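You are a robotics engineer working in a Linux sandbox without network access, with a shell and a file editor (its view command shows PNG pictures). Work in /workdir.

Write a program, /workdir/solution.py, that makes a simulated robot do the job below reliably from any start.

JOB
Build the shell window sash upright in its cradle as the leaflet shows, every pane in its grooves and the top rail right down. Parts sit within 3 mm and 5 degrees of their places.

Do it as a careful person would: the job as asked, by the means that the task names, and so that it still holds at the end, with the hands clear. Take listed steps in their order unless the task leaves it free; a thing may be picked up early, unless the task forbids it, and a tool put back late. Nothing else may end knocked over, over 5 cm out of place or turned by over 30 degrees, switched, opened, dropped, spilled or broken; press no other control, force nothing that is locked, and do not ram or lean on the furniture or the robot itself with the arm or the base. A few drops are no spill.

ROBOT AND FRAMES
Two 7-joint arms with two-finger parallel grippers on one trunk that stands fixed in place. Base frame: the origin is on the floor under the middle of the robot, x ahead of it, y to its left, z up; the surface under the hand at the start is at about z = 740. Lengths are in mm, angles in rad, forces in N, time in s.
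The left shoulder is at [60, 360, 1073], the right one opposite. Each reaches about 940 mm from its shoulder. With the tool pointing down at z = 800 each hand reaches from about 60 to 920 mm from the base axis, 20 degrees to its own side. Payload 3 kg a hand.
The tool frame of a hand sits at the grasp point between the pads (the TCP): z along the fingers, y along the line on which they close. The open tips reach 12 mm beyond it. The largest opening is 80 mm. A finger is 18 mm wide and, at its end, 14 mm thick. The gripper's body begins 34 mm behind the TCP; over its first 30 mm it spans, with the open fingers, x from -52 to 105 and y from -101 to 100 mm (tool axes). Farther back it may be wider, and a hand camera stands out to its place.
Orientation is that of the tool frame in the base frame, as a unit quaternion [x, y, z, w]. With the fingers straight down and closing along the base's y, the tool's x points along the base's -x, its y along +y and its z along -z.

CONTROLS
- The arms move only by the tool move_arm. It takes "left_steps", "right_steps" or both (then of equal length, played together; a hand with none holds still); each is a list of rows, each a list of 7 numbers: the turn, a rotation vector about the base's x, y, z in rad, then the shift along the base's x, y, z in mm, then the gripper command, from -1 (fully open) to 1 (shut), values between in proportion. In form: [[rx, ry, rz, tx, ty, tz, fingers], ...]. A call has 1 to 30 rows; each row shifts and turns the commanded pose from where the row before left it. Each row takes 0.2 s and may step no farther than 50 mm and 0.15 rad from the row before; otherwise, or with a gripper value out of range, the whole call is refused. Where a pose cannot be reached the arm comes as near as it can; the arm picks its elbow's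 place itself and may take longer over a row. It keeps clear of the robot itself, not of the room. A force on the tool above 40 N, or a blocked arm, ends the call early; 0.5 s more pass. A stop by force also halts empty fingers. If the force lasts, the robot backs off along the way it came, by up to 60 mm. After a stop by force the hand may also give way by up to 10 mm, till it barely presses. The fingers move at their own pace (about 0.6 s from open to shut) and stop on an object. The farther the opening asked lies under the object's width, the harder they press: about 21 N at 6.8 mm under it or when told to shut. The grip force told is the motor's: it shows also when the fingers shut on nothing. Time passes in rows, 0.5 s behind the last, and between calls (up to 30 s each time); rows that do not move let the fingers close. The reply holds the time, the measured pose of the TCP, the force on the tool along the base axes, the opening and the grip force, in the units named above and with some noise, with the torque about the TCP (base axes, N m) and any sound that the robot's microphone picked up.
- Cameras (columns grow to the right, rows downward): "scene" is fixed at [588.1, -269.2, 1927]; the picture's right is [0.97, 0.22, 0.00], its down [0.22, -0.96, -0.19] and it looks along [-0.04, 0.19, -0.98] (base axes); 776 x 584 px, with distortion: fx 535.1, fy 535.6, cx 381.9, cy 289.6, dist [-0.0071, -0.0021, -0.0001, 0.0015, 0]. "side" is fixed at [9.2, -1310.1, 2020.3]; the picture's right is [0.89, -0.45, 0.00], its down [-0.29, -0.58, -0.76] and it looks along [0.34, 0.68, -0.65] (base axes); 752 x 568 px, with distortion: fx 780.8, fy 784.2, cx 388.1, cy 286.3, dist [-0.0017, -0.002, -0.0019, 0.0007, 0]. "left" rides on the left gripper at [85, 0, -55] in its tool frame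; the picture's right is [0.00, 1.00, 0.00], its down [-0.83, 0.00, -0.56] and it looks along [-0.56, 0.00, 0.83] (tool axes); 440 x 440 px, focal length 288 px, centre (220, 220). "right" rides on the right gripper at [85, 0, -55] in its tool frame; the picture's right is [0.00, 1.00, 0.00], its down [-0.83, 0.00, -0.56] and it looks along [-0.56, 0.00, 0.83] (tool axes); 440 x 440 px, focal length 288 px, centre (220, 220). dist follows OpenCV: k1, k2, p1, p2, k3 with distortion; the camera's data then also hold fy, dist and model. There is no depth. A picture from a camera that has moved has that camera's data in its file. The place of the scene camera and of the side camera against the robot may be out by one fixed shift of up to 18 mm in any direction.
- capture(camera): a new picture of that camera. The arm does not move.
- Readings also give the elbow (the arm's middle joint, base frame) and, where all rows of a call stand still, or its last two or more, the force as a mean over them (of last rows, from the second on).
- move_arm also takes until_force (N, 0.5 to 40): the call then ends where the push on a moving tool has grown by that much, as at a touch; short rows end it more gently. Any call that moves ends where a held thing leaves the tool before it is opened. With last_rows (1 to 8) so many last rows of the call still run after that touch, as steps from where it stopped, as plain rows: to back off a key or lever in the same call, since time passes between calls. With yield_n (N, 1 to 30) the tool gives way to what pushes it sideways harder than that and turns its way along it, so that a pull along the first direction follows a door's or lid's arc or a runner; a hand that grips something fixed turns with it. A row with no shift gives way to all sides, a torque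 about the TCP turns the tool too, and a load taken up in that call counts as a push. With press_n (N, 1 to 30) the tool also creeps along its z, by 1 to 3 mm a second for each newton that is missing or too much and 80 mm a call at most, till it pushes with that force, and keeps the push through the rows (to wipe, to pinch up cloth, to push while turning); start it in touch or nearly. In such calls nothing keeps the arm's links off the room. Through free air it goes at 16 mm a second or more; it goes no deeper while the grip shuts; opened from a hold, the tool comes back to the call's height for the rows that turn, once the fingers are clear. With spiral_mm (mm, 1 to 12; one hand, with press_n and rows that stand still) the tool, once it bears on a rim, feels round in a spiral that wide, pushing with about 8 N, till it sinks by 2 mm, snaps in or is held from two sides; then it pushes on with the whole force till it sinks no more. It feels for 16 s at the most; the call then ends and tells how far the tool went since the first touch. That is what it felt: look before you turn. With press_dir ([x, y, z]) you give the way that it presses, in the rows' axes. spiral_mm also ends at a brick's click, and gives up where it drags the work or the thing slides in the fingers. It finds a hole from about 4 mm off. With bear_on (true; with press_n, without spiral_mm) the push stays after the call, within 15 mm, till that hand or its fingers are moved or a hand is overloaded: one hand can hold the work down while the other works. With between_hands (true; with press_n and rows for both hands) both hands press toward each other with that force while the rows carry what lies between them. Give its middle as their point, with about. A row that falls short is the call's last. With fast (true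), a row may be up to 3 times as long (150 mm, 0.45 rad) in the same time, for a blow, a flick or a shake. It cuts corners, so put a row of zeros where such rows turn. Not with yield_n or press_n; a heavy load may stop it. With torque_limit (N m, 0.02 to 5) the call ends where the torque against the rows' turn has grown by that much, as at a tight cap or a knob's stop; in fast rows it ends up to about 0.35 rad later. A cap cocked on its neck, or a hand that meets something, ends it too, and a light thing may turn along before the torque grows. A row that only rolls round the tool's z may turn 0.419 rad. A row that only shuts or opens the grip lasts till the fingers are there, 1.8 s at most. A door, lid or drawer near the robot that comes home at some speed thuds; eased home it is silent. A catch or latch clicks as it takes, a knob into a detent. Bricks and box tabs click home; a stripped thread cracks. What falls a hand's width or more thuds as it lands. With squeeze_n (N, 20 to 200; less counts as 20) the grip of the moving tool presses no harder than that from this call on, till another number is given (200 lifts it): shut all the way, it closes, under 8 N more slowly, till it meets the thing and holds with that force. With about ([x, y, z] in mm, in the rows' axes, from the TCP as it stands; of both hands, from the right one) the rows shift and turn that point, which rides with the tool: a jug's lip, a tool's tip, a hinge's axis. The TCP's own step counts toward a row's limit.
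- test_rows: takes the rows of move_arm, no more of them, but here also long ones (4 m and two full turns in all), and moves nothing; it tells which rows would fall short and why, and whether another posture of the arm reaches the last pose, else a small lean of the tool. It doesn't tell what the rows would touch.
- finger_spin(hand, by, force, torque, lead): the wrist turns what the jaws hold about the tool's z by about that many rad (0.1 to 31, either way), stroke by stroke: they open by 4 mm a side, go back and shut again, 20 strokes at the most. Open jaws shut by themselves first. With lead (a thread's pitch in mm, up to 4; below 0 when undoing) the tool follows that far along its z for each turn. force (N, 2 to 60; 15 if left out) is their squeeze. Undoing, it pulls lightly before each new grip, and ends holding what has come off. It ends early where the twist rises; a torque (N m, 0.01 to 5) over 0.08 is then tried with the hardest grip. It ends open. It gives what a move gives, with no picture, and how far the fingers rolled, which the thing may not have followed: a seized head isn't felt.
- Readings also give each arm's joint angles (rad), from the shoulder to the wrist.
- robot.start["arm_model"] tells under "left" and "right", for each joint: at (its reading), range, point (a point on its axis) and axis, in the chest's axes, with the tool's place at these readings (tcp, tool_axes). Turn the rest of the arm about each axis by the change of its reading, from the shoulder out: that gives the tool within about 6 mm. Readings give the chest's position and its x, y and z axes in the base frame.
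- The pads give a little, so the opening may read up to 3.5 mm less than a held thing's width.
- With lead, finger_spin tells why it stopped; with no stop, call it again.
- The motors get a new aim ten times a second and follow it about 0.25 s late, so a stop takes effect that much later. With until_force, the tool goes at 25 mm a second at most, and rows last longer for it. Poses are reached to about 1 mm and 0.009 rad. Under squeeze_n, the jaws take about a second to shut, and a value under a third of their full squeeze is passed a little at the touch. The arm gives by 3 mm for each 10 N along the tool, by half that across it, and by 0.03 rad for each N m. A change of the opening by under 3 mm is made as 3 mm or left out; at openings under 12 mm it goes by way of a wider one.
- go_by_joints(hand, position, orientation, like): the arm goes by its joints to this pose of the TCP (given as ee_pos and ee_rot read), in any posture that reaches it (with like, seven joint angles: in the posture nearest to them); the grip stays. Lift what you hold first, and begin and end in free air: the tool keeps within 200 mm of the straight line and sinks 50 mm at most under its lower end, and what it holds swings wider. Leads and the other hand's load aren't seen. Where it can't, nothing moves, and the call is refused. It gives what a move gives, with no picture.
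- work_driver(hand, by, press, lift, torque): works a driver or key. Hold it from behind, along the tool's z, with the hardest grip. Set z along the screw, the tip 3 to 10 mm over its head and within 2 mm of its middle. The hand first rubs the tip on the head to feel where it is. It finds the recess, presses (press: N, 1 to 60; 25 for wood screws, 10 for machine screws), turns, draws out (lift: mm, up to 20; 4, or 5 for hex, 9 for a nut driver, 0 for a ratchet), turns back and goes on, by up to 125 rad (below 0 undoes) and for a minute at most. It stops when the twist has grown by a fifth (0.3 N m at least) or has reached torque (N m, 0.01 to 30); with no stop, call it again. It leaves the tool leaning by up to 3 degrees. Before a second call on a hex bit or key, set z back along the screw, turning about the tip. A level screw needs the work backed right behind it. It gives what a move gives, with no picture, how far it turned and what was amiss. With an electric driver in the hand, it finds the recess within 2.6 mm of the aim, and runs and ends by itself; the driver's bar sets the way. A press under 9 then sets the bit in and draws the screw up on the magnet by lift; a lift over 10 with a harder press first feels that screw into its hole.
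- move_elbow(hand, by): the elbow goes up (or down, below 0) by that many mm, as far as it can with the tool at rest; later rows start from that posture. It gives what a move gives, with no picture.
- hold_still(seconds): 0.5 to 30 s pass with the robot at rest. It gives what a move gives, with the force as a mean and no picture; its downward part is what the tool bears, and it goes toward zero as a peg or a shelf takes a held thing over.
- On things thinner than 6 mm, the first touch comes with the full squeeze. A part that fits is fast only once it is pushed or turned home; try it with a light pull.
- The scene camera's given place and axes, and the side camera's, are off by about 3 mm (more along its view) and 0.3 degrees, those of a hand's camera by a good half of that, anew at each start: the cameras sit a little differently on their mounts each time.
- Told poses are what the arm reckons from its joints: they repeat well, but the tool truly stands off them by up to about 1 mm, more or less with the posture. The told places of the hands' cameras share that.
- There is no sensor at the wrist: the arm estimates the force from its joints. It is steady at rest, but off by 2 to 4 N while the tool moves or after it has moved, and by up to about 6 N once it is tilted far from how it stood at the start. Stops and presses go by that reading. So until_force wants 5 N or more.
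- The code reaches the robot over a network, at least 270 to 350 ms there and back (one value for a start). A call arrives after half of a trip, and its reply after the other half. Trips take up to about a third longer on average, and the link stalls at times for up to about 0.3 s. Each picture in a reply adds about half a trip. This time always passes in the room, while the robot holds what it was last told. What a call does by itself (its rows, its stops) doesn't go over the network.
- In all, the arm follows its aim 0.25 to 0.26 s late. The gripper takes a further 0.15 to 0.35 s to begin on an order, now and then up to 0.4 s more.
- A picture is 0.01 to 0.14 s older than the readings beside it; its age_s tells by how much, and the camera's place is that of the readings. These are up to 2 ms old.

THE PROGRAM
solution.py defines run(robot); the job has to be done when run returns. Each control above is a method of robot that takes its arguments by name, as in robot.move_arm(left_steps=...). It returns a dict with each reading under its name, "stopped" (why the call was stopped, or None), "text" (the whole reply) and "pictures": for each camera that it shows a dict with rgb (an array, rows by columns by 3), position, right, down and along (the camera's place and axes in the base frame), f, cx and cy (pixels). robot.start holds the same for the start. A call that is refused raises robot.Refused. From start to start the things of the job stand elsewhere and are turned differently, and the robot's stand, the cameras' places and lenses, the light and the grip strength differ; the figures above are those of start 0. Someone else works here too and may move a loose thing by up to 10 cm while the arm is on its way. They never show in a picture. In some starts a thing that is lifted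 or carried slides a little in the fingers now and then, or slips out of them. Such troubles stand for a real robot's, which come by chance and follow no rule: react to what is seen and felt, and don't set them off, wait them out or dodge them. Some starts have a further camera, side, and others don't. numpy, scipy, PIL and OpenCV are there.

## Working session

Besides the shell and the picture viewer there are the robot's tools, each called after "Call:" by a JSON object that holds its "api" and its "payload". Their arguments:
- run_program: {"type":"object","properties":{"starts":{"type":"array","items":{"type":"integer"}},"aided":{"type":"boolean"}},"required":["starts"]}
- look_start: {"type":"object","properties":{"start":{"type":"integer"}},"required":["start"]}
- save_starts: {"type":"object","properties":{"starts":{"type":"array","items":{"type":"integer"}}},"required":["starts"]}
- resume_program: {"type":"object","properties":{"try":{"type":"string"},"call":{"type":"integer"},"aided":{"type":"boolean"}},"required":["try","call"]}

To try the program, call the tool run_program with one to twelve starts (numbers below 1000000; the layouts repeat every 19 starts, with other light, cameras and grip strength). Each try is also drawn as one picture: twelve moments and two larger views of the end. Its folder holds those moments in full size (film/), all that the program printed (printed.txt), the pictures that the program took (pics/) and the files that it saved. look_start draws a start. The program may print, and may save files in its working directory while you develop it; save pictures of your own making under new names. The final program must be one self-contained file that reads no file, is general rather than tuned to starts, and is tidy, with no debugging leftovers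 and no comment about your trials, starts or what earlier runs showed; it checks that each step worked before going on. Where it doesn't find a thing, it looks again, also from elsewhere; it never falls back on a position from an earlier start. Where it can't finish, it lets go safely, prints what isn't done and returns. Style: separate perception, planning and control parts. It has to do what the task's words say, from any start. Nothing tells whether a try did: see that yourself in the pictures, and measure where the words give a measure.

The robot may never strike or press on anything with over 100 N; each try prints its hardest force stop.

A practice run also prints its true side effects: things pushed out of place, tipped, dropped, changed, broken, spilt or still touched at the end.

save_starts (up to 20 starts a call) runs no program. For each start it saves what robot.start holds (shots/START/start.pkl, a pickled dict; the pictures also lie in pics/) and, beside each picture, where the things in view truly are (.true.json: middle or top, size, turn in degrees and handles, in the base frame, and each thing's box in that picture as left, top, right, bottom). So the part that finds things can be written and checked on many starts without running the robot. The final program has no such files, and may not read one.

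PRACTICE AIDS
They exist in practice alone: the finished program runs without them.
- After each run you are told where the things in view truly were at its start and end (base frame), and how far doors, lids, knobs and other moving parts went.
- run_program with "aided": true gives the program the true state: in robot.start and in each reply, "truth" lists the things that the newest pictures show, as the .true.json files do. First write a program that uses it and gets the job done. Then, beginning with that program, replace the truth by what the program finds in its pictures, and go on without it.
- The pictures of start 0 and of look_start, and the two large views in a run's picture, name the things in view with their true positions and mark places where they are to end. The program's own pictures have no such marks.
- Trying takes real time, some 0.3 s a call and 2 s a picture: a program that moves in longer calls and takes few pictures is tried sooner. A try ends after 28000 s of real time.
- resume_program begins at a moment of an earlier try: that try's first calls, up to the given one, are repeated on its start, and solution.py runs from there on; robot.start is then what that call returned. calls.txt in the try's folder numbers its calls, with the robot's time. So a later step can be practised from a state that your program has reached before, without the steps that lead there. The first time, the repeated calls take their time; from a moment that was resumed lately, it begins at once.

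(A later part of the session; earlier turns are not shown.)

Call:
{"api": "run_program", "payload": {"starts": [99,100,101,102,103,104,105,106,107,108,109,110], "aided": false}}

```text
start 99: the program ran to its end; ended at 1198 s after 439 calls; force stops 0; side effects: none; picture: runs/037_start99/film.png
truly, at the start (base frame, mm): sash rail middle [545.0, -10.0, 754.0], turned -91.0 degrees; sash rail middle [720.0, 2.0, 754.0], turned -96.0 degrees; sash stile middle [588.0, -369.0, 753.0], turned -90.0 degrees; sash mullion middle [658.0, -308.0, 748.0], turned -92.0 degrees; sash mullion middle [724.0, -360.0, 748.0], turned -81.0 degrees; sash mullion middle [801.0, -348.0, 748.0], turned 77.0 degrees; sash stile middle [370.0, -307.0, 753.0], turned 149.0 degrees; shell pane middle [535.0, 346.0, 779.0], turned -86.0 degrees; shell pane middle [541.0, 258.0, 779.0], turned -86.0 degrees; shell pane middle [591.0, 350.0, 779.0], turned -86.0 degrees; shell pane middle [597.0, 262.0, 779.0], turned -86.0 degrees; shell pane middle [647.0, 354.0, 779.0], turned -86.0 degrees; shell pane middle [653.0, 266.0, 779.0], turned -86.0 degrees; shell pane middle [703.0, 358.0, 779.0], turned -86.0 degrees; shell pane middle [709.0, 270.0, 779.0], turned -86.0 degrees; short bar middle [779.0, 90.0, 747.0], turned 88.0 degrees
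truly, at the end (base frame, mm): sash rail middle [633.0, 0.0, 769.0], turned -90.0 degrees; sash rail middle [633.0, 0.0, 930.0], turned -90.0 degrees; sash stile middle [633.0, 157.0, 849.0], turned -31.0 degrees; sash mullion middle [633.0, 76.0, 849.0], turned 5.0 degrees; sash mullion middle [633.0, 0.0, 849.0], turned 26.0 degrees; sash mullion middle [633.0, -76.0, 849.0], turned 138.0 degrees; sash stile middle [633.0, -157.0, 849.0], turned 41.0 degrees; shell pane middle [633.0, 114.0, 812.0], turned -90.0 degrees; shell pane middle [633.0, 38.0, 812.0], turned -90.0 degrees; shell pane middle [633.0, -38.0, 812.0], turned -91.0 degrees; shell pane middle [632.0, -114.0, 885.0], turned -7.0 degrees; shell pane middle [633.0, -114.0, 812.0], turned -90.0 degrees; shell pane middle [632.0, 114.0, 885.0], turned -90.0 degrees; shell pane middle [633.0, 37.0, 885.0], turned -91.0 degrees; shell pane middle [633.0, -38.0, 885.0], turned -90.0 degrees; short bar middle [633.0, 38.0, 849.0], turned 89.0 degrees
the rail slipped out of the right hand
the stile slipped out of the left hand
the pane slipped out of the left hand
The sash is built.

start 100: the program ran to its end; ended at 1130 s after 387 calls; force stops 0; side effects: none; picture: runs/037_start100/film.png
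truly, at the start (base frame, mm): sash rail middle [504.0, -123.0, 754.0], turned -89.0 degrees; sash rail middle [675.0, -113.0, 754.0], turned -89.0 degrees; sash stile middle [430.0, -406.0, 753.0], turned -133.0 degrees; sash mullion middle [673.0, -533.0, 748.0], turned 94.0 degrees; sash mullion middle [854.0, -557.0, 748.0], turned 101.0 degrees; sash mullion middle [763.0, -440.0, 748.0], turned -87.0 degrees; sash stile middle [542.0, -470.0, 753.0], turned -87.0 degrees; shell pane middle [491.0, 291.0, 779.0], turned -122.0 degrees; shell pane middle [445.0, 216.0, 779.0], turned -122.0 degrees; shell pane middle [539.0, 261.0, 779.0], turned -122.0 degrees; shell pane middle [492.0, 187.0, 779.0], turned -122.0 degrees; shell pane middle [586.0, 232.0, 779.0], turned -122.0 degrees; shell pane middle [540.0, 157.0, 779.0], turned -122.0 degrees; shell pane middle [634.0, 202.0, 779.0], turned -122.0 degrees; shell pane middle [587.0, 127.0, 779.0], turned -122.0 degrees; short bar middle [755.0, 184.0, 747.0], turned 159.0 degrees
truly, at the end (base frame, mm): sash rail middle [583.0, -150.0, 930.0], turned -90.0 degrees; sash rail middle [583.0, -150.0, 769.0], turned -90.0 degrees; sash stile middle [583.0, 7.0, 849.0], turned 109.0 degrees; sash mullion middle [583.0, -150.0, 849.0], turned -41.0 degrees; sash mullion middle [583.0, -226.0, 849.0], turned -28.0 degrees; sash mullion middle [583.0, -74.0, 849.0], turned 94.0 degrees; sash stile middle [583.0, -307.0, 849.0], turned -108.0 degrees; shell pane middle [583.0, -111.0, 812.0], turned 90.0 degrees; shell pane middle [582.0, -35.0, 812.0], turned -90.0 degrees; shell pane middle [583.0, -36.0, 885.0], turned 90.0 degrees; shell pane middle [584.0, -188.0, 812.0], turned 90.0 degrees; shell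 pane middle [582.0, -112.0, 885.0], turned 90.0 degrees; shell pane middle [583.0, -264.0, 812.0], turned -90.0 degrees; shell pane middle [584.0, -264.0, 885.0], turned -90.0 degrees; shell pane middle [583.0, -188.0, 885.0], turned 90.0 degrees; short bar middle [583.0, -112.0, 849.0], turned -90.0 degrees
The sash is built.

start 101: the program ran to its end; ended at 1115 s after 409 calls; force stops 0; side effects: none; picture: runs/037_start101/film.png
truly, at the start (base frame, mm): sash rail middle [441.0, -88.0, 754.0], turned -87.0 degrees; sash rail middle [683.0, -153.0, 754.0], turned -87.0 degrees; sash stile middle [401.0, -393.0, 753.0], turned -111.0 degrees; sash mullion middle [778.0, -366.0, 748.0], turned -82.0 degrees; sash mullion middle [679.0, -448.0, 748.0], turned -98.0 degrees; sash mullion middle [733.0, -440.0, 748.0], turned -90.0 degrees; sash stile middle [534.0, -477.0, 753.0], turned -58.0 degrees; shell pane middle [458.0, 340.0, 779.0], turned -112.0 degrees; shell pane middle [425.0, 259.0, 779.0], turned -112.0 degrees; shell pane middle [510.0, 319.0, 779.0], turned -112.0 degrees; shell pane middle [477.0, 238.0, 779.0], turned -112.0 degrees; shell pane middle [562.0, 298.0, 779.0], turned -112.0 degrees; shell pane middle [528.0, 216.0, 779.0], turned -112.0 degrees; shell pane middle [614.0, 276.0, 779.0], turned -112.0 degrees; shell pane middle [580.0, 195.0, 779.0], turned -112.0 degrees; short bar middle [790.0, 31.0, 747.0], turned 89.0 degrees
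truly, at the end (base frame, mm): sash rail middle [583.0, -100.0, 769.0], turned -90.0 degrees; sash rail middle [583.0, -100.0, 930.0], turned -90.0 degrees; sash stile middle [583.0, 57.0, 849.0], turned -103.0 degrees; sash mullion middle [583.0, -176.0, 849.0], turned -2.0 degrees; sash mullion middle [583.0, -24.0, 849.0], turned -85.0 degrees; sash mullion middle [583.0, -100.0, 850.0], turned -2.0 degrees; sash stile middle [583.0, -257.0, 850.0], turned -87.0 degrees; shell pane middle [583.0, -61.0, 812.0], turned -90.0 degrees; shell pane middle [583.0, 15.0, 812.0], turned -90.0 degrees; shell pane middle [583.0, -214.0, 812.0], turned -90.0 degrees; shell pane middle [582.0, -138.0, 812.0], turned -90.0 degrees; shell pane middle [583.0, -61.0, 885.0], turned 90.0 degrees; shell pane middle [584.0, 15.0, 885.0], turned -90.0 degrees; shell pane middle [583.0, -214.0, 885.0], turned -90.0 degrees; shell pane middle [584.0, -138.0, 885.0], turned -90.0 degrees; short bar middle [583.0, 15.0, 849.0], turned 90.0 degrees
the left arm was stopped: stopped in row 16 (left hand): the held thing left the tool; the commanded pose is now the measured one
the bar slipped out of the left hand
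the stile slipped out of the right hand
the mullion slipped out of the right hand
the pane slipped out of the left hand
The sash is built.

start 102: the program ran to its end; ended at 1237 s after 432 calls; force stops 0; side effects: none; picture: runs/037_start102/film.png
truly, at the start (base frame, mm): sash rail middle [568.0, -96.0, 754.0], turned -87.0 degrees; sash rail middle [706.0, -90.0, 754.0], turned -87.0 degrees; sash stile middle [523.0, -434.0, 753.0], turned 103.0 degrees; sash mullion middle [709.0, -442.0, 748.0], turned -89.0 degrees; sash mullion middle [382.0, -314.0, 748.0], turned 90.0 degrees; sash mullion middle [818.0, -442.0, 748.0], turned -50.0 degrees; sash stile middle [607.0, -404.0, 753.0], turned 97.0 degrees; shell pane middle [558.0, 353.0, 779.0], turned -120.0 degrees; shell pane middle [515.0, 277.0, 779.0], turned -120.0 degrees; shell pane middle [607.0, 326.0, 779.0], turned -120.0 degrees; shell pane middle [563.0, 249.0, 779.0], turned -120.0 degrees; shell pane middle [655.0, 298.0, 779.0], turned -120.0 degrees; shell pane middle [612.0, 221.0, 779.0], turned -120.0 degrees; shell pane middle [704.0, 270.0, 779.0], turned -120.0 degrees; shell pane middle [660.0, 194.0, 779.0], turned -120.0 degrees; short bar middle [858.0, 157.0, 747.0], turned -78.0 degrees
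truly, at the end (base frame, mm): sash rail middle [633.0, -100.0, 769.0], turned -90.0 degrees; sash rail middle [633.0, -100.0, 930.0], turned -90.0 degrees; sash stile middle [633.0, 57.0, 850.0], turned 90.0 degrees; sash mullion middle [633.0, -24.0, 849.0], turned -94.0 degrees; sash mullion middle [633.0, -100.0, 849.0], turned -36.0 degrees; sash mullion middle [633.0, -176.0, 850.0], turned 91.0 degrees; sash stile middle [633.0, -257.0, 850.0], turned 90.0 degrees; shell pane middle [633.0, -61.0, 812.0], turned 90.0 degrees; shell pane middle [633.0, 15.0, 812.0], turned 90.0 degrees; shell pane middle [634.0, 15.0, 885.0], turned 90.0 degrees; shell pane middle [633.0, -138.0, 812.0], turned 90.0 degrees; shell pane middle [633.0, -62.0, 885.0], turned 90.0 degrees; shell pane middle [633.0, -214.0, 812.0], turned -90.0 degrees; shell pane middle [632.0, -214.0, 885.0], turned -90.0 degrees; shell pane middle [633.0, -137.0, 885.0], turned 90.0 degrees; short bar middle [633.0, -214.0, 849.0], turned -90.0 degrees
The sash is built.

start 103: the program ran to its end; ended at 1009 s after 357 calls; force stops 0; side effects: none; picture: runs/037_start103/film.png
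truly, at the start (base frame, mm): sash rail middle [494.0, -115.0, 754.0], turned -80.0 degrees; sash rail middle [669.0, -115.0, 754.0], turned -94.0 degrees; sash stile middle [337.0, -356.0, 753.0], turned -80.0 degrees; sash mullion middle [584.0, -466.0, 748.0], turned -61.0 degrees; sash mullion middle [681.0, -466.0, 748.0], turned -90.0 degrees; sash mullion middle [865.0, -395.0, 748.0], turned -34.0 degrees; sash stile middle [437.0, -536.0, 753.0], turned 111.0 degrees; shell pane middle [393.0, 311.0, 779.0], turned -101.0 degrees; shell pane middle [376.0, 225.0, 779.0], turned -101.0 degrees; shell pane middle [448.0, 300.0, 779.0], turned -101.0 degrees; shell pane middle [431.0, 214.0, 779.0], turned -101.0 degrees; shell pane middle [503.0, 289.0, 779.0], turned -101.0 degrees; shell pane middle [486.0, 203.0, 779.0], turned -101.0 degrees; shell pane middle [558.0, 278.0, 779.0], turned -101.0 degrees; shell pane middle [541.0, 191.0, 779.0], turned -101.0 degrees; short bar middle [800.0, 332.0, 747.0], turned 5.0 degrees
truly, at the end (base frame, mm): sash rail middle [583.0, -100.0, 930.0], turned -90.0 degrees; sash rail middle [583.0, -100.0, 769.0], turned -90.0 degrees; sash stile middle [582.0, -258.0, 849.0], turned 41.0 degrees; sash mullion middle [583.0, -176.0, 849.0], turned -58.0 degrees; sash mullion middle [583.0, -100.0, 849.0], turned 162.0 degrees; sash mullion middle [583.0, -24.0, 849.0], turned -155.0 degrees; sash stile middle [583.0, 57.0, 849.0], turned 79.0 degrees; shell pane middle [582.0, -62.0, 812.0], turned -90.0 degrees; shell pane middle [583.0, 14.0, 812.0], turned -90.0 degrees; shell pane middle [583.0, -215.0, 812.0], turned -90.0 degrees; shell pane middle [582.0, -138.0, 812.0], turned -90.0 degrees; shell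 pane middle [583.0, -62.0, 885.0], turned -90.0 degrees; shell pane middle [582.0, 13.0, 885.0], turned -90.0 degrees; shell pane middle [583.0, -215.0, 885.0], turned -90.0 degrees; shell pane middle [583.0, -138.0, 885.0], turned -90.0 degrees; short bar middle [583.0, -138.0, 849.0], turned -90.0 degrees
The sash is built.

start 104: the program ran to its end; ended at 1045 s after 375 calls; force stops 0; side effects: none; picture: runs/037_start104/film.png
truly, at the start (base frame, mm): sash rail middle [424.0, 19.0, 754.0], turned -101.0 degrees; sash rail middle [701.0, 26.0, 754.0], turned -94.0 degrees; sash stile middle [423.0, -298.0, 753.0], turned 125.0 degrees; sash mullion middle [677.0, -262.0, 748.0], turned -95.0 degrees; sash mullion middle [733.0, -277.0, 748.0], turned 87.0 degrees; sash mullion middle [826.0, -280.0, 748.0], turned 61.0 degrees; sash stile middle [601.0, -331.0, 753.0], turned -92.0 degrees; shell pane middle [489.0, 477.0, 779.0], turned -101.0 degrees; shell pane middle [473.0, 390.0, 779.0], turned -101.0 degrees; shell pane middle [544.0, 467.0, 779.0], turned -101.0 degrees; shell pane middle [528.0, 380.0, 779.0], turned -101.0 degrees; shell pane middle [599.0, 456.0, 779.0], turned -101.0 degrees; shell pane middle [583.0, 370.0, 779.0], turned -101.0 degrees; shell pane middle [654.0, 446.0, 779.0], turned -101.0 degrees; shell pane middle [638.0, 359.0, 779.0], turned -101.0 degrees; short bar middle [824.0, 150.0, 747.0], turned -168.0 degrees
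truly, at the end (base frame, mm): sash rail middle [633.0, 50.0, 769.0], turned -90.0 degrees; sash rail middle [633.0, 50.0, 930.0], turned -90.0 degrees; sash stile middle [633.0, -107.0, 849.0], turned -116.0 degrees; sash mullion middle [633.0, -26.0, 849.0], turned 166.0 degrees; sash mullion middle [633.0, 126.0, 850.0], turned -176.0 degrees; sash mullion middle [633.0, 50.0, 849.0], turned 177.0 degrees; sash stile middle [633.0, 207.0, 849.0], turned -42.0 degrees; shell pane middle [632.0, 88.0, 812.0], turned 90.0 degrees; shell pane middle [633.0, 164.0, 812.0], turned -90.0 degrees; shell pane middle [633.0, -64.0, 812.0], turned 90.0 degrees; shell pane middle [633.0, 12.0, 812.0], turned 90.0 degrees; shell pane middle [633.0, 87.0, 885.0], turned 90.0 degrees; shell pane middle [633.0, 163.0, 885.0], turned 90.0 degrees; shell pane middle [632.0, -64.0, 885.0], turned 90.0 degrees; shell pane middle [633.0, 12.0, 885.0], turned 90.0 degrees; short bar middle [633.0, 164.0, 849.0], turned 90.0 degrees
The sash is built.

start 105: the program ran to its end; ended at 995 s after 357 calls; force stops 0; side effects: none; picture: runs/037_start105/film.png
truly, at the start (base frame, mm): sash rail middle [522.0, -65.0, 754.0], turned -76.0 degrees; sash rail middle [740.0, -56.0, 754.0], turned -84.0 degrees; sash stile middle [415.0, -345.0, 753.0], turned -81.0 degrees; sash mullion middle [685.0, -411.0, 748.0], turned -88.0 degrees; sash mullion middle [744.0, -415.0, 748.0], turned -92.0 degrees; sash mullion middle [899.0, -354.0, 748.0], turned -5.0 degrees; sash stile middle [559.0, -412.0, 753.0], turned -105.0 degrees; shell pane middle [659.0, 310.0, 779.0], turned -90.0 degrees; shell pane middle [659.0, 222.0, 779.0], turned -90.0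 degrees; shell pane middle [715.0, 310.0, 779.0], turned -90.0 degrees; shell pane middle [715.0, 222.0, 779.0], turned -90.0 degrees; shell pane middle [771.0, 310.0, 779.0], turned -90.0 degrees; shell pane middle [771.0, 222.0, 779.0], turned -90.0 degrees; shell pane middle [827.0, 311.0, 779.0], turned -90.0 degrees; shell pane middle [827.0, 223.0, 779.0], turned -90.0 degrees; short bar middle [745.0, -261.0, 747.0], turned -175.0 degrees
truly, at the end (base frame, mm): sash rail middle [634.0, -100.0, 930.0], turned -90.0 degrees; sash rail middle [633.0, -100.0, 769.0], turned -90.0 degrees; sash stile middle [633.0, -257.0, 849.0], turned -1.0 degrees; sash mullion middle [633.0, -100.0, 849.0], turned -164.0 degrees; sash mullion middle [633.0, -24.0, 849.0], turned -28.0 degrees; sash mullion middle [633.0, -176.0, 849.0], turned -5.0 degrees; sash stile middle [633.0, 57.0, 849.0], turned 144.0 degrees; shell pane middle [634.0, 14.0, 812.0], turned -90.0 degrees; shell pane middle [634.0, -62.0, 812.0], turned -90.0 degrees; shell pane middle [633.0, -138.0, 812.0], turned -90.0 degrees; shell pane middle [633.0, 14.0, 885.0], turned -89.0 degrees; shell pane middle [633.0, -214.0, 812.0], turned -90.0 degrees; shell pane middle [633.0, -62.0, 885.0], turned -90.0 degrees; shell pane middle [633.0, -139.0, 885.0], turned -90.0 degrees; shell pane middle [634.0, -214.0, 885.0], turned -90.0 degrees; short bar middle [633.0, -138.0, 849.0], turned -91.0 degrees
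The sash is built.

start 106: the program ran to its end; ended at 1655 s after 656 calls; force stops 0; side effects: none; picture: runs/037_start106/film.png
truly, at the start (base frame, mm): sash rail middle [499.0, -13.0, 754.0], turned -86.0 degrees; sash rail middle [678.0, -63.0, 754.0], turned -98.0 degrees; sash stile middle [509.0, -390.0, 753.0], turned -94.0 degrees; sash mullion middle [613.0, -390.0, 748.0], turned -90.0 degrees; sash mullion middle [765.0, -476.0, 748.0], turned -58.0 degrees; sash mullion middle [365.0, -293.0, 748.0], turned -107.0 degrees; sash stile middle [568.0, -354.0, 753.0], turned -86.0 degrees; shell pane middle [526.0, 342.0, 779.0], turned -93.0 degrees; shell pane middle [520.0, 254.0, 779.0], turned -93.0 degrees; shell pane middle [582.0, 339.0, 779.0], turned -93.0 degrees; shell pane middle [576.0, 251.0, 779.0], turned -93.0 degrees; shell pane middle [638.0, 335.0, 779.0], turned -93.0 degrees; shell pane middle [632.0, 248.0, 779.0], turned -93.0 degrees; shell pane middle [693.0, 332.0, 779.0], turned -93.0 degrees; shell pane middle [688.0, 244.0, 779.0], turned -93.0 degrees; short bar middle [780.0, 165.0, 747.0], turned -109.0 degrees
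truly, at the end (base frame, mm): sash rail middle [338.0, 53.0, 754.0], turned 90.0 degrees; sash rail middle [583.0, -51.0, 769.0], turned -90.0 degrees; sash stile middle [583.0, 106.0, 849.0], turned 108.0 degrees; sash mullion middle [583.0, -126.0, 850.0], turned 94.0 degrees; sash mullion middle [583.0, -50.0, 850.0], turned -91.0 degrees; sash mullion middle [583.0, 26.0, 849.0], turned -1.0 degrees; sash stile middle [583.0, -209.0, 850.0], turned 90.0 degrees; shell pane middle [582.0, -12.0, 812.0], turned -90.0 degrees; shell pane middle [583.0, 64.0, 812.0], turned -90.0 degrees; shell pane middle [584.0, -165.0, 812.0], turned -90.0 degrees; shell pane middle [582.0, -88.0, 812.0], turned -90.0 degrees; shell pane middle [583.0, -12.0, 885.0], turned -90.0 degrees; shell pane middle [583.0, 64.0, 885.0], turned -90.0 degrees; shell pane middle [583.0, -88.0, 885.0], turned -90.0 degrees; shell pane middle [581.0, -163.0, 885.0], turned 78.0 degrees; short bar middle [583.0, -12.0, 849.0], turned -90.0 degrees
the left arm was stopped: stopped in row 4 (left hand): the held thing left the tool; the commanded pose is now the measured one
the bar slipped out of the left hand
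the stile slipped out of the right hand
the pane slipped out of the left hand
the top rail did not go in
the top rail did not go in
the top rail did not go in
the top rail did not go in
Giving up: there were too many setbacks at the top rail
Not done: top rail

start 107: the program ran to its end; ended at 980 s after 349 calls; force stops 0; side effects: none; picture: runs/037_start107/film.png
truly, at the start (base frame, mm): sash rail middle [509.0, 93.0, 754.0], turned -90.0 degrees; sash rail middle [710.0, 62.0, 754.0], turned -84.0 degrees; sash stile middle [488.0, -324.0, 753.0], turned -106.0 degrees; sash mullion middle [667.0, -305.0, 748.0], turned -93.0 degrees; sash mullion middle [725.0, -364.0, 748.0], turned 84.0 degrees; sash mullion middle [783.0, -290.0, 748.0], turned -90.0 degrees; sash stile middle [589.0, -335.0, 753.0], turned -88.0 degrees; shell pane middle [644.0, 412.0, 779.0], turned -63.0 degrees; shell pane middle [684.0, 334.0, 779.0], turned -63.0 degrees; shell pane middle [694.0, 438.0, 779.0], turned -63.0 degrees; shell pane middle [734.0, 360.0, 779.0], turned -63.0 degrees; shell pane middle [743.0, 464.0, 779.0], turned -63.0 degrees; shell pane middle [784.0, 386.0, 779.0], turned -63.0 degrees; shell pane middle [793.0, 490.0, 779.0], turned -63.0 degrees; shell pane middle [833.0, 412.0, 779.0], turned -63.0 degrees; short bar middle [822.0, 182.0, 747.0], turned -59.0 degrees
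truly, at the end (base frame, mm): sash rail middle [633.0, 50.0, 769.0], turned -90.0 degrees; sash rail middle [633.0, 50.0, 930.0], turned -90.0 degrees; sash stile middle [633.0, 207.0, 849.0], turned 149.0 degrees; sash mullion middle [633.0, 50.0, 849.0], turned -172.0 degrees; sash mullion middle [633.0, 126.0, 850.0], turned -179.0 degrees; sash mullion middle [633.0, -26.0, 850.0], turned -1.0 degrees; sash stile middle [633.0, -107.0, 849.0], turned 69.0 degrees; shell pane middle [633.0, 164.0, 812.0], turned -90.0 degrees; shell pane middle [632.0, 88.0, 812.0], turned -90.0 degrees; shell pane middle [633.0, 12.0, 812.0], turned -90.0 degrees; shell pane middle [633.0, -65.0, 812.0], turned -90.0 degrees; shell pane middle [632.0, 164.0, 885.0], turned -90.0 degrees; shell pane middle [633.0, 87.0, 885.0], turned -90.0 degrees; shell pane middle [634.0, 11.0, 885.0], turned -90.0 degrees; shell pane middle [634.0, -64.0, 885.0], turned -90.0 degrees; short bar middle [633.0, 88.0, 849.0], turned -90.0 degrees
The sash is built.

start 108: the program ran to its end; ended at 1078 s after 385 calls; force stops 0; side effects: none; picture: runs/037_start108/film.png
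truly, at the start (base frame, mm): sash rail middle [516.0, 67.0, 754.0], turned -92.0 degrees; sash rail middle [678.0, 66.0, 754.0], turned -95.0 degrees; sash stile middle [553.0, -345.0, 753.0], turned 117.0 degrees; sash mullion middle [358.0, -340.0, 748.0], turned 51.0 degrees; sash mullion middle [658.0, -296.0, 748.0], turned -79.0 degrees; sash mullion middle [734.0, -239.0, 748.0], turned -83.0 degrees; sash stile middle [852.0, -297.0, 753.0], turned -47.0 degrees; shell pane middle [476.0, 435.0, 779.0], turned -66.0 degrees; shell pane middle [511.0, 355.0, 779.0], turned -66.0 degrees; shell pane middle [527.0, 458.0, 779.0], turned -66.0 degrees; shell pane middle [563.0, 378.0, 779.0], turned -66.0 degrees; shell pane middle [578.0, 481.0, 779.0], turned -66.0 degrees; shell pane middle [614.0, 400.0, 779.0], turned -66.0 degrees; shell pane middle [629.0, 504.0, 779.0], turned -66.0 degrees; shell pane middle [665.0, 423.0, 779.0], turned -66.0 degrees; short bar middle [759.0, 294.0, 747.0], turned -69.0 degrees
truly, at the end (base frame, mm): sash rail middle [583.0, 50.0, 930.0], turned -90.0 degrees; sash rail middle [583.0, 50.0, 769.0], turned -90.0 degrees; sash stile middle [583.0, 207.0, 849.0], turned 87.0 degrees; sash mullion middle [583.0, -26.0, 849.0], turned 132.0 degrees; sash mullion middle [583.0, 126.0, 849.0], turned -46.0 degrees; sash mullion middle [583.0, 50.0, 849.0], turned 134.0 degrees; sash stile middle [583.0, -107.0, 849.0], turned 115.0 degrees; shell pane middle [584.0, 164.0, 812.0], turned -90.0 degrees; shell pane middle [583.0, 88.0, 812.0], turned -90.0 degrees; shell pane middle [583.0, 12.0, 812.0], turned -90.0 degrees; shell pane middle [583.0, -64.0, 812.0], turned -90.0 degrees; shell pane middle [583.0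, 164.0, 885.0], turned -90.0 degrees; shell pane middle [584.0, 88.0, 885.0], turned -90.0 degrees; shell pane middle [584.0, 12.0, 885.0], turned -90.0 degrees; shell pane middle [584.0, -64.0, 885.0], turned -90.0 degrees; short bar middle [584.0, 88.0, 849.0], turned -90.0 degrees
the rail slipped out of the right hand
the mullion slipped out of the right hand
The sash is built.

start 109: the program ran to its end; ended at 1074 s after 392 calls; force stops 0; side effects: none; picture: runs/037_start109/film.png
truly, at the start (base frame, mm): sash rail middle [557.0, -63.0, 754.0], turned -95.0 degrees; sash rail middle [738.0, -83.0, 754.0], turned -91.0 degrees; sash stile middle [725.0, -436.0, 753.0], turned 87.0 degrees; sash mullion middle [867.0, -369.0, 748.0], turned 80.0 degrees; sash mullion middle [360.0, -237.0, 748.0], turned -90.0 degrees; sash mullion middle [800.0, -343.0, 748.0], turned -85.0 degrees; sash stile middle [534.0, -499.0, 753.0], turned 119.0 degrees; shell pane middle [556.0, 395.0, 779.0], turned -116.0 degrees; shell pane middle [517.0, 316.0, 779.0], turned -116.0 degrees; shell pane middle [607.0, 370.0, 779.0], turned -116.0 degrees; shell pane middle [567.0, 291.0, 779.0], turned -116.0 degrees; shell pane middle [657.0, 345.0, 779.0], turned -116.0 degrees; shell pane middle [618.0, 266.0, 779.0], turned -116.0 degrees; shell pane middle [707.0, 320.0, 779.0], turned -116.0 degrees; shell pane middle [668.0, 242.0, 779.0], turned -116.0 degrees; short bar middle [866.0, 264.0, 747.0], turned -140.0 degrees
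truly, at the end (base frame, mm): sash rail middle [633.0, -50.0, 930.0], turned -90.0 degrees; sash rail middle [633.0, -50.0, 769.0], turned -90.0 degrees; sash stile middle [633.0, -207.0, 849.0], turned -77.0 degrees; sash mullion middle [633.0, -126.0, 849.0], turned -2.0 degrees; sash mullion middle [633.0, 27.0, 849.0], turned 175.0 degrees; sash mullion middle [633.0, -50.0, 849.0], turned -2.0 degrees; sash stile middle [633.0, 107.0, 849.0], turned 77.0 degrees; shell pane middle [633.0, -11.0, 812.0], turned 90.0 degrees; shell pane middle [633.0, 65.0, 812.0], turned 90.0 degrees; shell pane middle [633.0, -164.0, 812.0], turned -90.0 degrees; shell pane middle [633.0, -87.0, 812.0], turned 90.0 degrees; shell pane middle [633.0, -12.0, 885.0], turned 90.0 degrees; shell pane middle [633.0, 65.0, 885.0], turned 89.0 degrees; shell pane middle [632.0, -164.0, 885.0], turned -90.0 degrees; shell pane middle [632.0, -88.0, 885.0], turned 90.0 degrees; short bar middle [633.0, -164.0, 849.0], turned -90.0 degrees
the mullion slipped out of the right hand
The sash is built.

start 110: the program ran to its end; ended at 1026 s after 374 calls; force stops 0; side effects: none; picture: runs/037_start110/film.png
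truly, at the start (base frame, mm): sash rail middle [490.0, 89.0, 754.0], turned 110.0 degrees; sash rail middle [724.0, 41.0, 754.0], turned -89.0 degrees; sash stile middle [578.0, -394.0, 753.0], turned 71.0 degrees; sash mullion middle [394.0, -258.0, 748.0], turned 104.0 degrees; sash mullion middle [689.0, -429.0, 748.0], turned -105.0 degrees; sash mullion middle [910.0, -358.0, 748.0], turned -36.0 degrees; sash stile middle [643.0, -245.0, 753.0], turned 170.0 degrees; shell pane middle [508.0, 433.0, 779.0], turned -94.0 degrees; shell pane middle [501.0, 345.0, 779.0], turned -94.0 degrees; shell pane middle [564.0, 429.0, 779.0], turned -94.0 degrees; shell pane middle [557.0, 341.0, 779.0], turned -94.0 degrees; shell pane middle [619.0, 425.0, 779.0], turned -94.0 degrees; shell pane middle [613.0, 337.0, 779.0], turned -94.0 degrees; shell pane middle [675.0, 421.0, 779.0], turned -94.0 degrees; shell pane middle [669.0, 333.0, 779.0], turned -94.0 degrees; short bar middle [826.0, 227.0, 747.0], turned -37.0 degrees
truly, at the end (base frame, mm): sash rail middle [633.0, 0.0, 930.0], turned 90.0 degrees; sash rail middle [633.0, -1.0, 769.0], turned -90.0 degrees; sash stile middle [633.0, 156.0, 850.0], turned 84.0 degrees; sash mullion middle [633.0, 75.0, 849.0], turned 33.0 degrees; sash mullion middle [633.0, 0.0, 850.0], turned -48.0 degrees; sash mullion middle [633.0, -77.0, 849.0], turned 63.0 degrees; sash stile middle [633.0, -158.0, 850.0], turned 94.0 degrees; shell pane middle [633.0, 38.0, 812.0], turned -90.0 degrees; shell pane middle [633.0, 114.0, 812.0], turned -90.0 degrees; shell pane middle [633.0, -115.0, 812.0], turned -90.0 degrees; shell pane middle [633.0, -38.0, 812.0], turned -90.0 degrees; shell pane middle [632.0, 38.0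, 885.0], turned -90.0 degrees; shell pane middle [634.0, 113.0, 885.0], turned -90.0 degrees; shell pane middle [633.0, -115.0, 885.0], turned -90.0 degrees; shell pane middle [633.0, -39.0, 885.0], turned -90.0 degrees; short bar middle [633.0, -39.0, 849.0], turned -90.0 degrees
The sash is built.
```

```bash
cd /workdir && grep -v 'until_force\| sash v\|fit inspect' runs/037_start106/log.txt | grep -n "" | sed -n '/pane slipped/,$p' | awk '!/fit fit_held rail/ || ++c<8' | cut -c1-200 | head -120
```

```text
223:[352 t976] PRINT the pane slipped out of the left hand
224:[358 t992] stock rack[604. 295. 740.] rail[339.  58. 754.] missing []
225:[358 t992] == upper pane 3 left from [690.  334.6 779. ] tilt 0 cost 0.0 lift 0.0 open 26 cpu 95 wall 2785
226:[362 t1003]  feel 9 [ 0.1 -0.2  0.1] [ 0.2 -0.   0. ] F [0.1, 0.0, 2.0]
227:[363 t1004]  fingers 1.5 35.9
228:[366 t1014]  watch (array([ 285.4,  -86.5, 1049.2]), np.float64(0.0))
229:[367 t1014]  fit fit_held pane v1 0.79/0.79/0.47/96 [0.1 0.7 0.4] [ 0.4  0.  -0. ] 
230:[367 t1014]  fit fit_held pane v1 0.81/0.80/0.48/95 [0.1 0.7 0.4] [ 0.6  0.  -0. ] 
231:[367 t1014]  fit fit_held pane v1 0.77/0.79/0.46/94 [0.1 0.  0. ] [-0.1  0.  -0. ] 
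232:[367 t1014]  fit fit_held pane v1 0.65/0.82/0.38/94 [-0.   4.   0.1] [5.3 0.  0. ] 
233:[367 t1014]  fit fit_held pane v1 0.67/0.81/0.39/97 [-0.  -2.4 -0.1] [-4.2 -0.   0. ] 
234:[367 t1014]  fit fit_held pane v1 0.37/0.49/0.19/103 [-0.2 -2.5 -4.2] [-1.3  0.  -0. ] 
235:[367 t1014]  fit fit_held pane v1 0.50/0.71/0.26/101 [-0.1  1.8 -3. ] [1. 0. 0.] 
236:[367 t1014]  fit fit_held pane v1 0.42/0.46/0.22/104 [-0.1 -0.3 -6. ] [ 0.9  0.  -0. ] 
237:[367 t1014]  fit fit_held pane v1 0.47/0.71/0.26/99 [-0.1 -2.  -6.8] [ 0.4  0.  -0. ] 
238:[368 t1021]  feel 12 [-0.4 -0.3  1.3] [ 0.2 -0.1 -0. ] F [-0.6, -0.1, 3.6]
239:[371 t1024]  height upper pane 3 0.0
240:[371 t1024] == drag pane to [803.5 371.6 740. ] left from [740.9 257.7 740.2] tilt 0 cost 0.0 lift 0.0 open 30 cpu 102 wall 2895
241:[373 t1034]  fit find_again pane v1 1.00/0.98/0.91/105 [ 0.6 -0.3  0.4] [ 0. -0.  0.] 
242:[374 t1036]  fingers 0.0 25.1
243:[376 t1040]  feel 7 [1.1 0.  3. ] [ 0.1 -0.1  0.1] F [-2.6, -0.3, 6.4]
244:[377 t1042]  feel 7 [1.1 0.  3. ] [ 0.1 -0.1  0.1] F [-2.4, -0.3, 6.2]
245:[382 t1054] stock rack[603. 294. 740.] rail[339.  58. 754.] missing []
246:[382 t1054] == drag pane to [683.5 491.6 740. ] left from [803.6 370.7 740.1] tilt 0 cost 0.0 lift 0.0 open 30 cpu 105 wall 2950
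247:[384 t1060]  fit find_again pane v1 1.00/0.99/0.91/172 [ 0.1 -0.6  0.7] [ 0.  -0.   0.1] 
248:[385 t1062]  fingers 0.0 24.9
249:[387 t1066]  feel 7 [-0.1 -0.   3.1] [-0.1  0.1  0.1] F [-1.5, -0.9, 1.8]
250:[388 t1067]  feel 7 [0.4 0.1 3. ] [-0.1 -0.2 -0.4] F [-0.6, -1.3, 6.0]
251:[392 t1076] stock rack[604. 293. 740.] rail[339.  58. 754.] missing []
252:[392 t1076] == drag pane to [413.5 491.6 740. ] left from [685.9 490.7 740.1] tilt 0 cost 0.0 lift 0.0 open 30 cpu 108 wall 2991
253:[394 t1082]  fit find_again pane v1 1.00/0.99/0.91/170 [ 0.8 -0.4  0.6] [ 0.  -0.   0.1] 
254:[395 t1084]  fingers 0.0 25.7
255:[397 t1088]  feel 7 [-0.1  0.3  3. ] [ 0.2  0.2 -0.1] F [0.8, -0.8, 0.0]
256:[398 t1089]  feel 7 [-0.5  0.1  3. ] [-0.   0.4  0.2] F [0.8, 0.6, 0.7]
257:[403 t1102] stock rack[606. 293. 740.] rail[339.  57. 754.] missing []
258:[403 t1102] == drag pane to [400.  557.6 740. ] left from [417.1 492.3 740.1] tilt 0 cost 0.0 lift 0.0 open 30 cpu 111 wall 3039
259:[405 t1107]  fit find_again pane v1 1.00/0.99/0.92/169 [ 0.5 -0.7  0.6] [ 0.  -0.   0.1] 
260:[406 t1109]  fingers 0.0 25.6
261:[408 t1113]  feel 7 [-0.1  0.1  3.1] [-0.3  0.   0. ] F [-1.2, -0.6, 0.3]
262:[409 t1114]  feel 7 [ 0.4 -0.3  3.1] [ 0.2 -0.1  0. ] F [-1.2, -0.3, 0.1]
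263:[413 t1121] stock rack[606. 294. 740.] rail[339.  57. 754.] missing []
264:[413 t1121] == upper pane 4 left from [399.9 558.  740. ] tilt 90 cost 0.8 lift 0.0 open 26 cpu 112 wall 3069
265:[416 t1129]  feel 9 [-0.4 -0.2 -1.3] [-0.1  0.2  0.2] F [4.7, -2.7, 0.7]
266:[417 t1130]  fingers 0.8 36.1
267:[421 t1142]  watch (array([ 227.2, -210.8, 1190.5]), np.float64(8.0))
268:[422 t1142]  fit fit_held pane v1 0.42/0.48/0.20/50 [-0.  -0.4 -0.4] [-0. -0. -0.] 
269:[422 t1142]  fit fit_held pane v1 0.73/0.58/0.51/55 [ -0.2  -5.4 -12.2] [-0.5  0.   0. ] 
270:[422 t1142]  fit fit_held pane v1 0.70/0.63/0.50/57 [-0.  -0.  -0.2] [0. 0. 0.] 
271:[422 t1142]  fit fit_held pane v1 0.32/0.33/0.18/53 [-0.1 -1.6 -1.1] [ 0.4 -0.   0. ] 
272:[422 t1142]  fit fit_held pane v1 0.23/0.45/0.13/53 [-0.2 -4.  -3.4] [ 1. -0. -0.] 
273:[422 t1142]  fit fit_held pane v1 0.31/0.34/0.14/51 [0.  2.8 1.2] [-0.4  0.   0. ] 
274:[422 t1142]  fit fit_held pane v1 0.40/0.53/0.14/58 [-0.2 -3.5 -4.3] [ 0.5  0.  -0. ] 
275:[422 t1142]  fit fit_held pane v1 0.43/0.45/0.14/60 [0.1 0.3 1.2] [-0.1  0.   0. ] 
276:[422 t1142]  fit fit_held pane v1 0.40/0.54/0.19/52 [-0.1  4.2  0.2] [ 0.5 -0.   0. ] 
277:[423 t1150]  feel 12 [-0.1 -0.4 -1.2] [-0.4 -0.1 -0.1] F [-1.5, -3.4, 0.4]
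278:[426 t1153]  height upper pane 4 0.0
279:[426 t1153] == top rail right from [339.   57.2 754. ] tilt 0 cost 0.0 lift 0.0 open 52 cpu 114 wall 3203
280:[431 t1173]  fit find_again rail v1 1.00/0.97/0.84/551 [ 0.1 -1.1  0.8] [ 0.  -0.  -0.5] 
281:[433 t1178]  feel 9 [-0.   0.1  0.8] [-0.1 -0.1 -0. ] F [0.4, 0.7, 0.4]
282:[434 t1180]  fingers 25.8 36.1
283:[437 t1190]  watch (array([ 270. ,  -48.1, 1032.7]), np.float64(0.0))
284:[438 t1190]  fit fit_held rail v1 0.99/0.95/0.68/160 [ 0.1  0.9 -0.5] [-0.3 -0.   0.1] 
285:[438 t1190]  fit fit_held rail v1 0.99/0.95/0.69/159 [ 0.2  1.1 -0.5] [-0.3 -0.   0. ] 
286:[438 t1190]  fit fit_held rail v1 0.99/0.95/0.68/160 [ 0.1  0.  -0. ] [ 0.  0. -0.] 
287:[439 t1194]  feel 12 [ 0.3  0.6 21.3] [-0.4 -0.  -0.2] F [1.1, 2.6, -0.5]
288:[442 t1197]  watch (array([ 269.7,  -48.2, 1032.7]), np.float64(0.0))
289:[443 t1197]  fit fit_held rail v1 0.99/0.96/0.63/164 [-0.1 -0.3  0.1] [-2.5  0.  -0. ] 
290:[443 t1197]  fit fit_held rail v1 0.99/0.96/0.63/164 [-0.1 -0.2  0.1] [-2.5  0.  -0. ] 
291:[443 t1197]  fit fit_held rail v1 0.99/0.96/0.63/164 [-0.  0.  0.] [-0.  0. -0.] 
292:[444 t1202]  feel 12 [-0.   0.4 21.1] [ 0.1 -0.2  0. ] F [0.8, 3.8, 0.3]
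293:[447 t1206]  watch (array([ 302.3,   66.2, 1070.8]), np.float64(-22.0))
294:[448 t1206]  fit fit_held rail v1 0.89/0.98/0.58/319 [-0.1  0.6 -0.2] [-2.9 -0.1  0. ] 
297:[449 t1211]  feel 12 [-0.4  0.5 20.7] [-0.1 -0.1  0.2] F [1.2, 2.9, 0.0]
298:[452 t1214]  watch (array([ 270. ,  -47.4, 1032.3]), np.float64(-0.0))
302:[454 t1219]  feel 12 [ 0.8 -0.2 29.3] [0.2 0.1 0.1] F [1.1, 0.3, 0.7]
303:[457 t1222]  watch (array([ 269.1,  -47.9, 1033.4]), np.float64(-0.0))
307:[459 t1226]  feel 12 [-0.   0.  21.4] [-0.3 -0.3 -0.1] F [0.3, 2.3, -0.3]
308:[462 t1230]  watch (array([ 303.1,   67.4, 1071. ]), np.float64(-22.0))
312:[464 t1235]  feel 12 [-0.1  0.4 21.6] [-0.1 -0.1  0.1] F [1.3, 4.5, -1.7]
313:[467 t1238]  watch (array([ 270.4,  -47.5, 1033.2]), np.float64(0.0))
317:[469 t1243]  feel 12 [-0.2  0.1 20.1] [-0.3 -0.   0. ] F [0.1, 0.6, 0.6]
318:[472 t1246]  watch (array([ 269.6,  -47.6, 1033.7]), np.float64(-0.0))
322:[474 t1251]  feel 12 [ 0.6 -0.5 29.9] [ 0.3 -0.  -0.2] F [-0.3, 0.7, 0.2]
323:[475 t1252] PRINT the top rail did not go in
324:[478 t1265]  feel 8 [-0.4 -0.1 -0.1] [ 0.1  0.  -0.1] F [0.2, 1.6, -0.9]
325:[483 t1278] stock rack[606. 297. 740.] rail[338.  55. 754.] missing []
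326:[483 t1278] == top rail right from [337.6  55.2 754. ] tilt 10 cost 2.0 lift 0.0 open 52 cpu 124 wall 3638
327:[486 t1288]  fit find_again rail v1 0.99/0.96/0.86/605 [ 0.9 -0.7  0.5] [ 0.   0.  -0.3] 
328:[488 t1292]  feel 9 [-0.2  0.2  0.2] [-0.1  0.2  0.3] F [0.3, 0.4, -0.4]
329:[489 t1294]  fingers 25.8 36.1
330:[492 t1304]  watch (array([ 279. ,   33.2, 1033.6]), np.float64(-15.0))
334:[494 t1309]  feel 12 [ 0.3  0.9 21.4] [-0.5 -0.2  0.2] F [0.1, 2.7, 0.3]
335:[497 t1312]  watch (array([ 280.2,   33.6, 1033.2]), np.float64(-15.0))
339:[499 t1316]  feel 12 [ 0.2 -0.3 21.3] [ 0.1 -0.  -0.3] F [0.9, 3.4, -0.6]
340:[502 t1319]  watch (array([ 293.5,   69.7, 1033.1]), np.float64(-22.0))
344:[504 t1324]  feel 12 [ 0.8  0.1 28.7] [ 0.1  0.2 -0.1] F [1.3, -0.4, -0.5]
345:[507 t1327]  watch (array([ 281. ,   33.1, 1032.8]), np.float64(-15.0))
349:[509 t1331]  feel 12 [-0.9  0.3 28.3] [-0.1 -0.3  0. ] F [0.5, 0.7, -1.4]
350:[512 t1334]  watch (array([ 279.3,   32.9, 1033.2]), np.float64(-15.0))
354:[514 t1338]  feel 12 [ 0.6  0.5 21. ] [-0.4 -0.2  0.1] F [1.8, 1.8, 0.7]
355:[517 t1341]  watch (array([ 291.9,   70.3, 1032.5]), np.float64(-22.0))
359:[519 t1346]  feel 12 [-0.   0.4 20.9] [0.  0.2 0.2] F [0.8, 2.4, 0.3]
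360:[522 t1349]  watch (array([ 280.5,   33.5, 1033. ]), np.float64(-15.0))
364:[524 t1354]  feel 12 [ 0.6 -0.4 29. ] [ 0.3 -0.3 -0.3] F [1.3, 0.6, -0.4]
365:[527 t1356]  watch (array([ 280.2,   33.5, 1033. ]), np.float64(-15.0))
369:[529 t1361]  feel 12 [-0.4 -0.  27.3] [-0.2  0.   0. ] F [1.9, 1.6, -1.7]
370:[530 t1362] PRINT the top rail did not go in
371:[533 t1375]  feel 8 [-0.3 -0.1  0.6] [ 0.6 -0.1  0. ] F [1.0, 1.2, 1.7]
372:[538 t1387] stock rack[606. 297. 740.] rail[338.  54. 754.] missing []
373:[538 t1387] == top rail right from [337.9  54.1 754. ] tilt 10 cost 2.0 lift 0.0 open 52 cpu 132 wall 4201
374:[542 t1401]  fit find_again rail v1 1.00/0.96/0.85/477 [ 1.7 -1.1  0.7] [ 0.  -0.  -0.4] 
375:[544 t1406]  feel 9 [ 0.1 -0.2  0.2] [-0.1  0.  -0.2] F [0.7, -0.4, -0.4]
376:[545 t1408]  fingers 25.8 35.5
377:[548 t1418]  watch (array([ 270.7,  -47.2, 1032.8]), np.float64(0.0))
381:[550 t1422]  feel 12 [ 0.4  1.3 20.2] [-0.5 -0.2 -0.2] F [0.6, 0.7, 0.4]
382:[553 t1425]  watch (array([ 270.6,  -47.1, 1032.9]), np.float64(0.0))
386:[555 t1430]  feel 12 [-0.3 -0.4 21.7] [0.  0.1 0.2] F [1.6, 1.5, 1.1]
387:[558 t1434]  watch (array([ 303.5,   66.5, 1070.6]), np.float64(-22.0))
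391:[560 t1439]  feel 12 [ 0.7 -0.2 20.6] [-0.1  0.1 -0.2] F [0.4, 0.6, 0.1]
392:[563 t1442]  watch (array([ 270.1,  -47.8, 1033.2]), np.float64(0.0))
```

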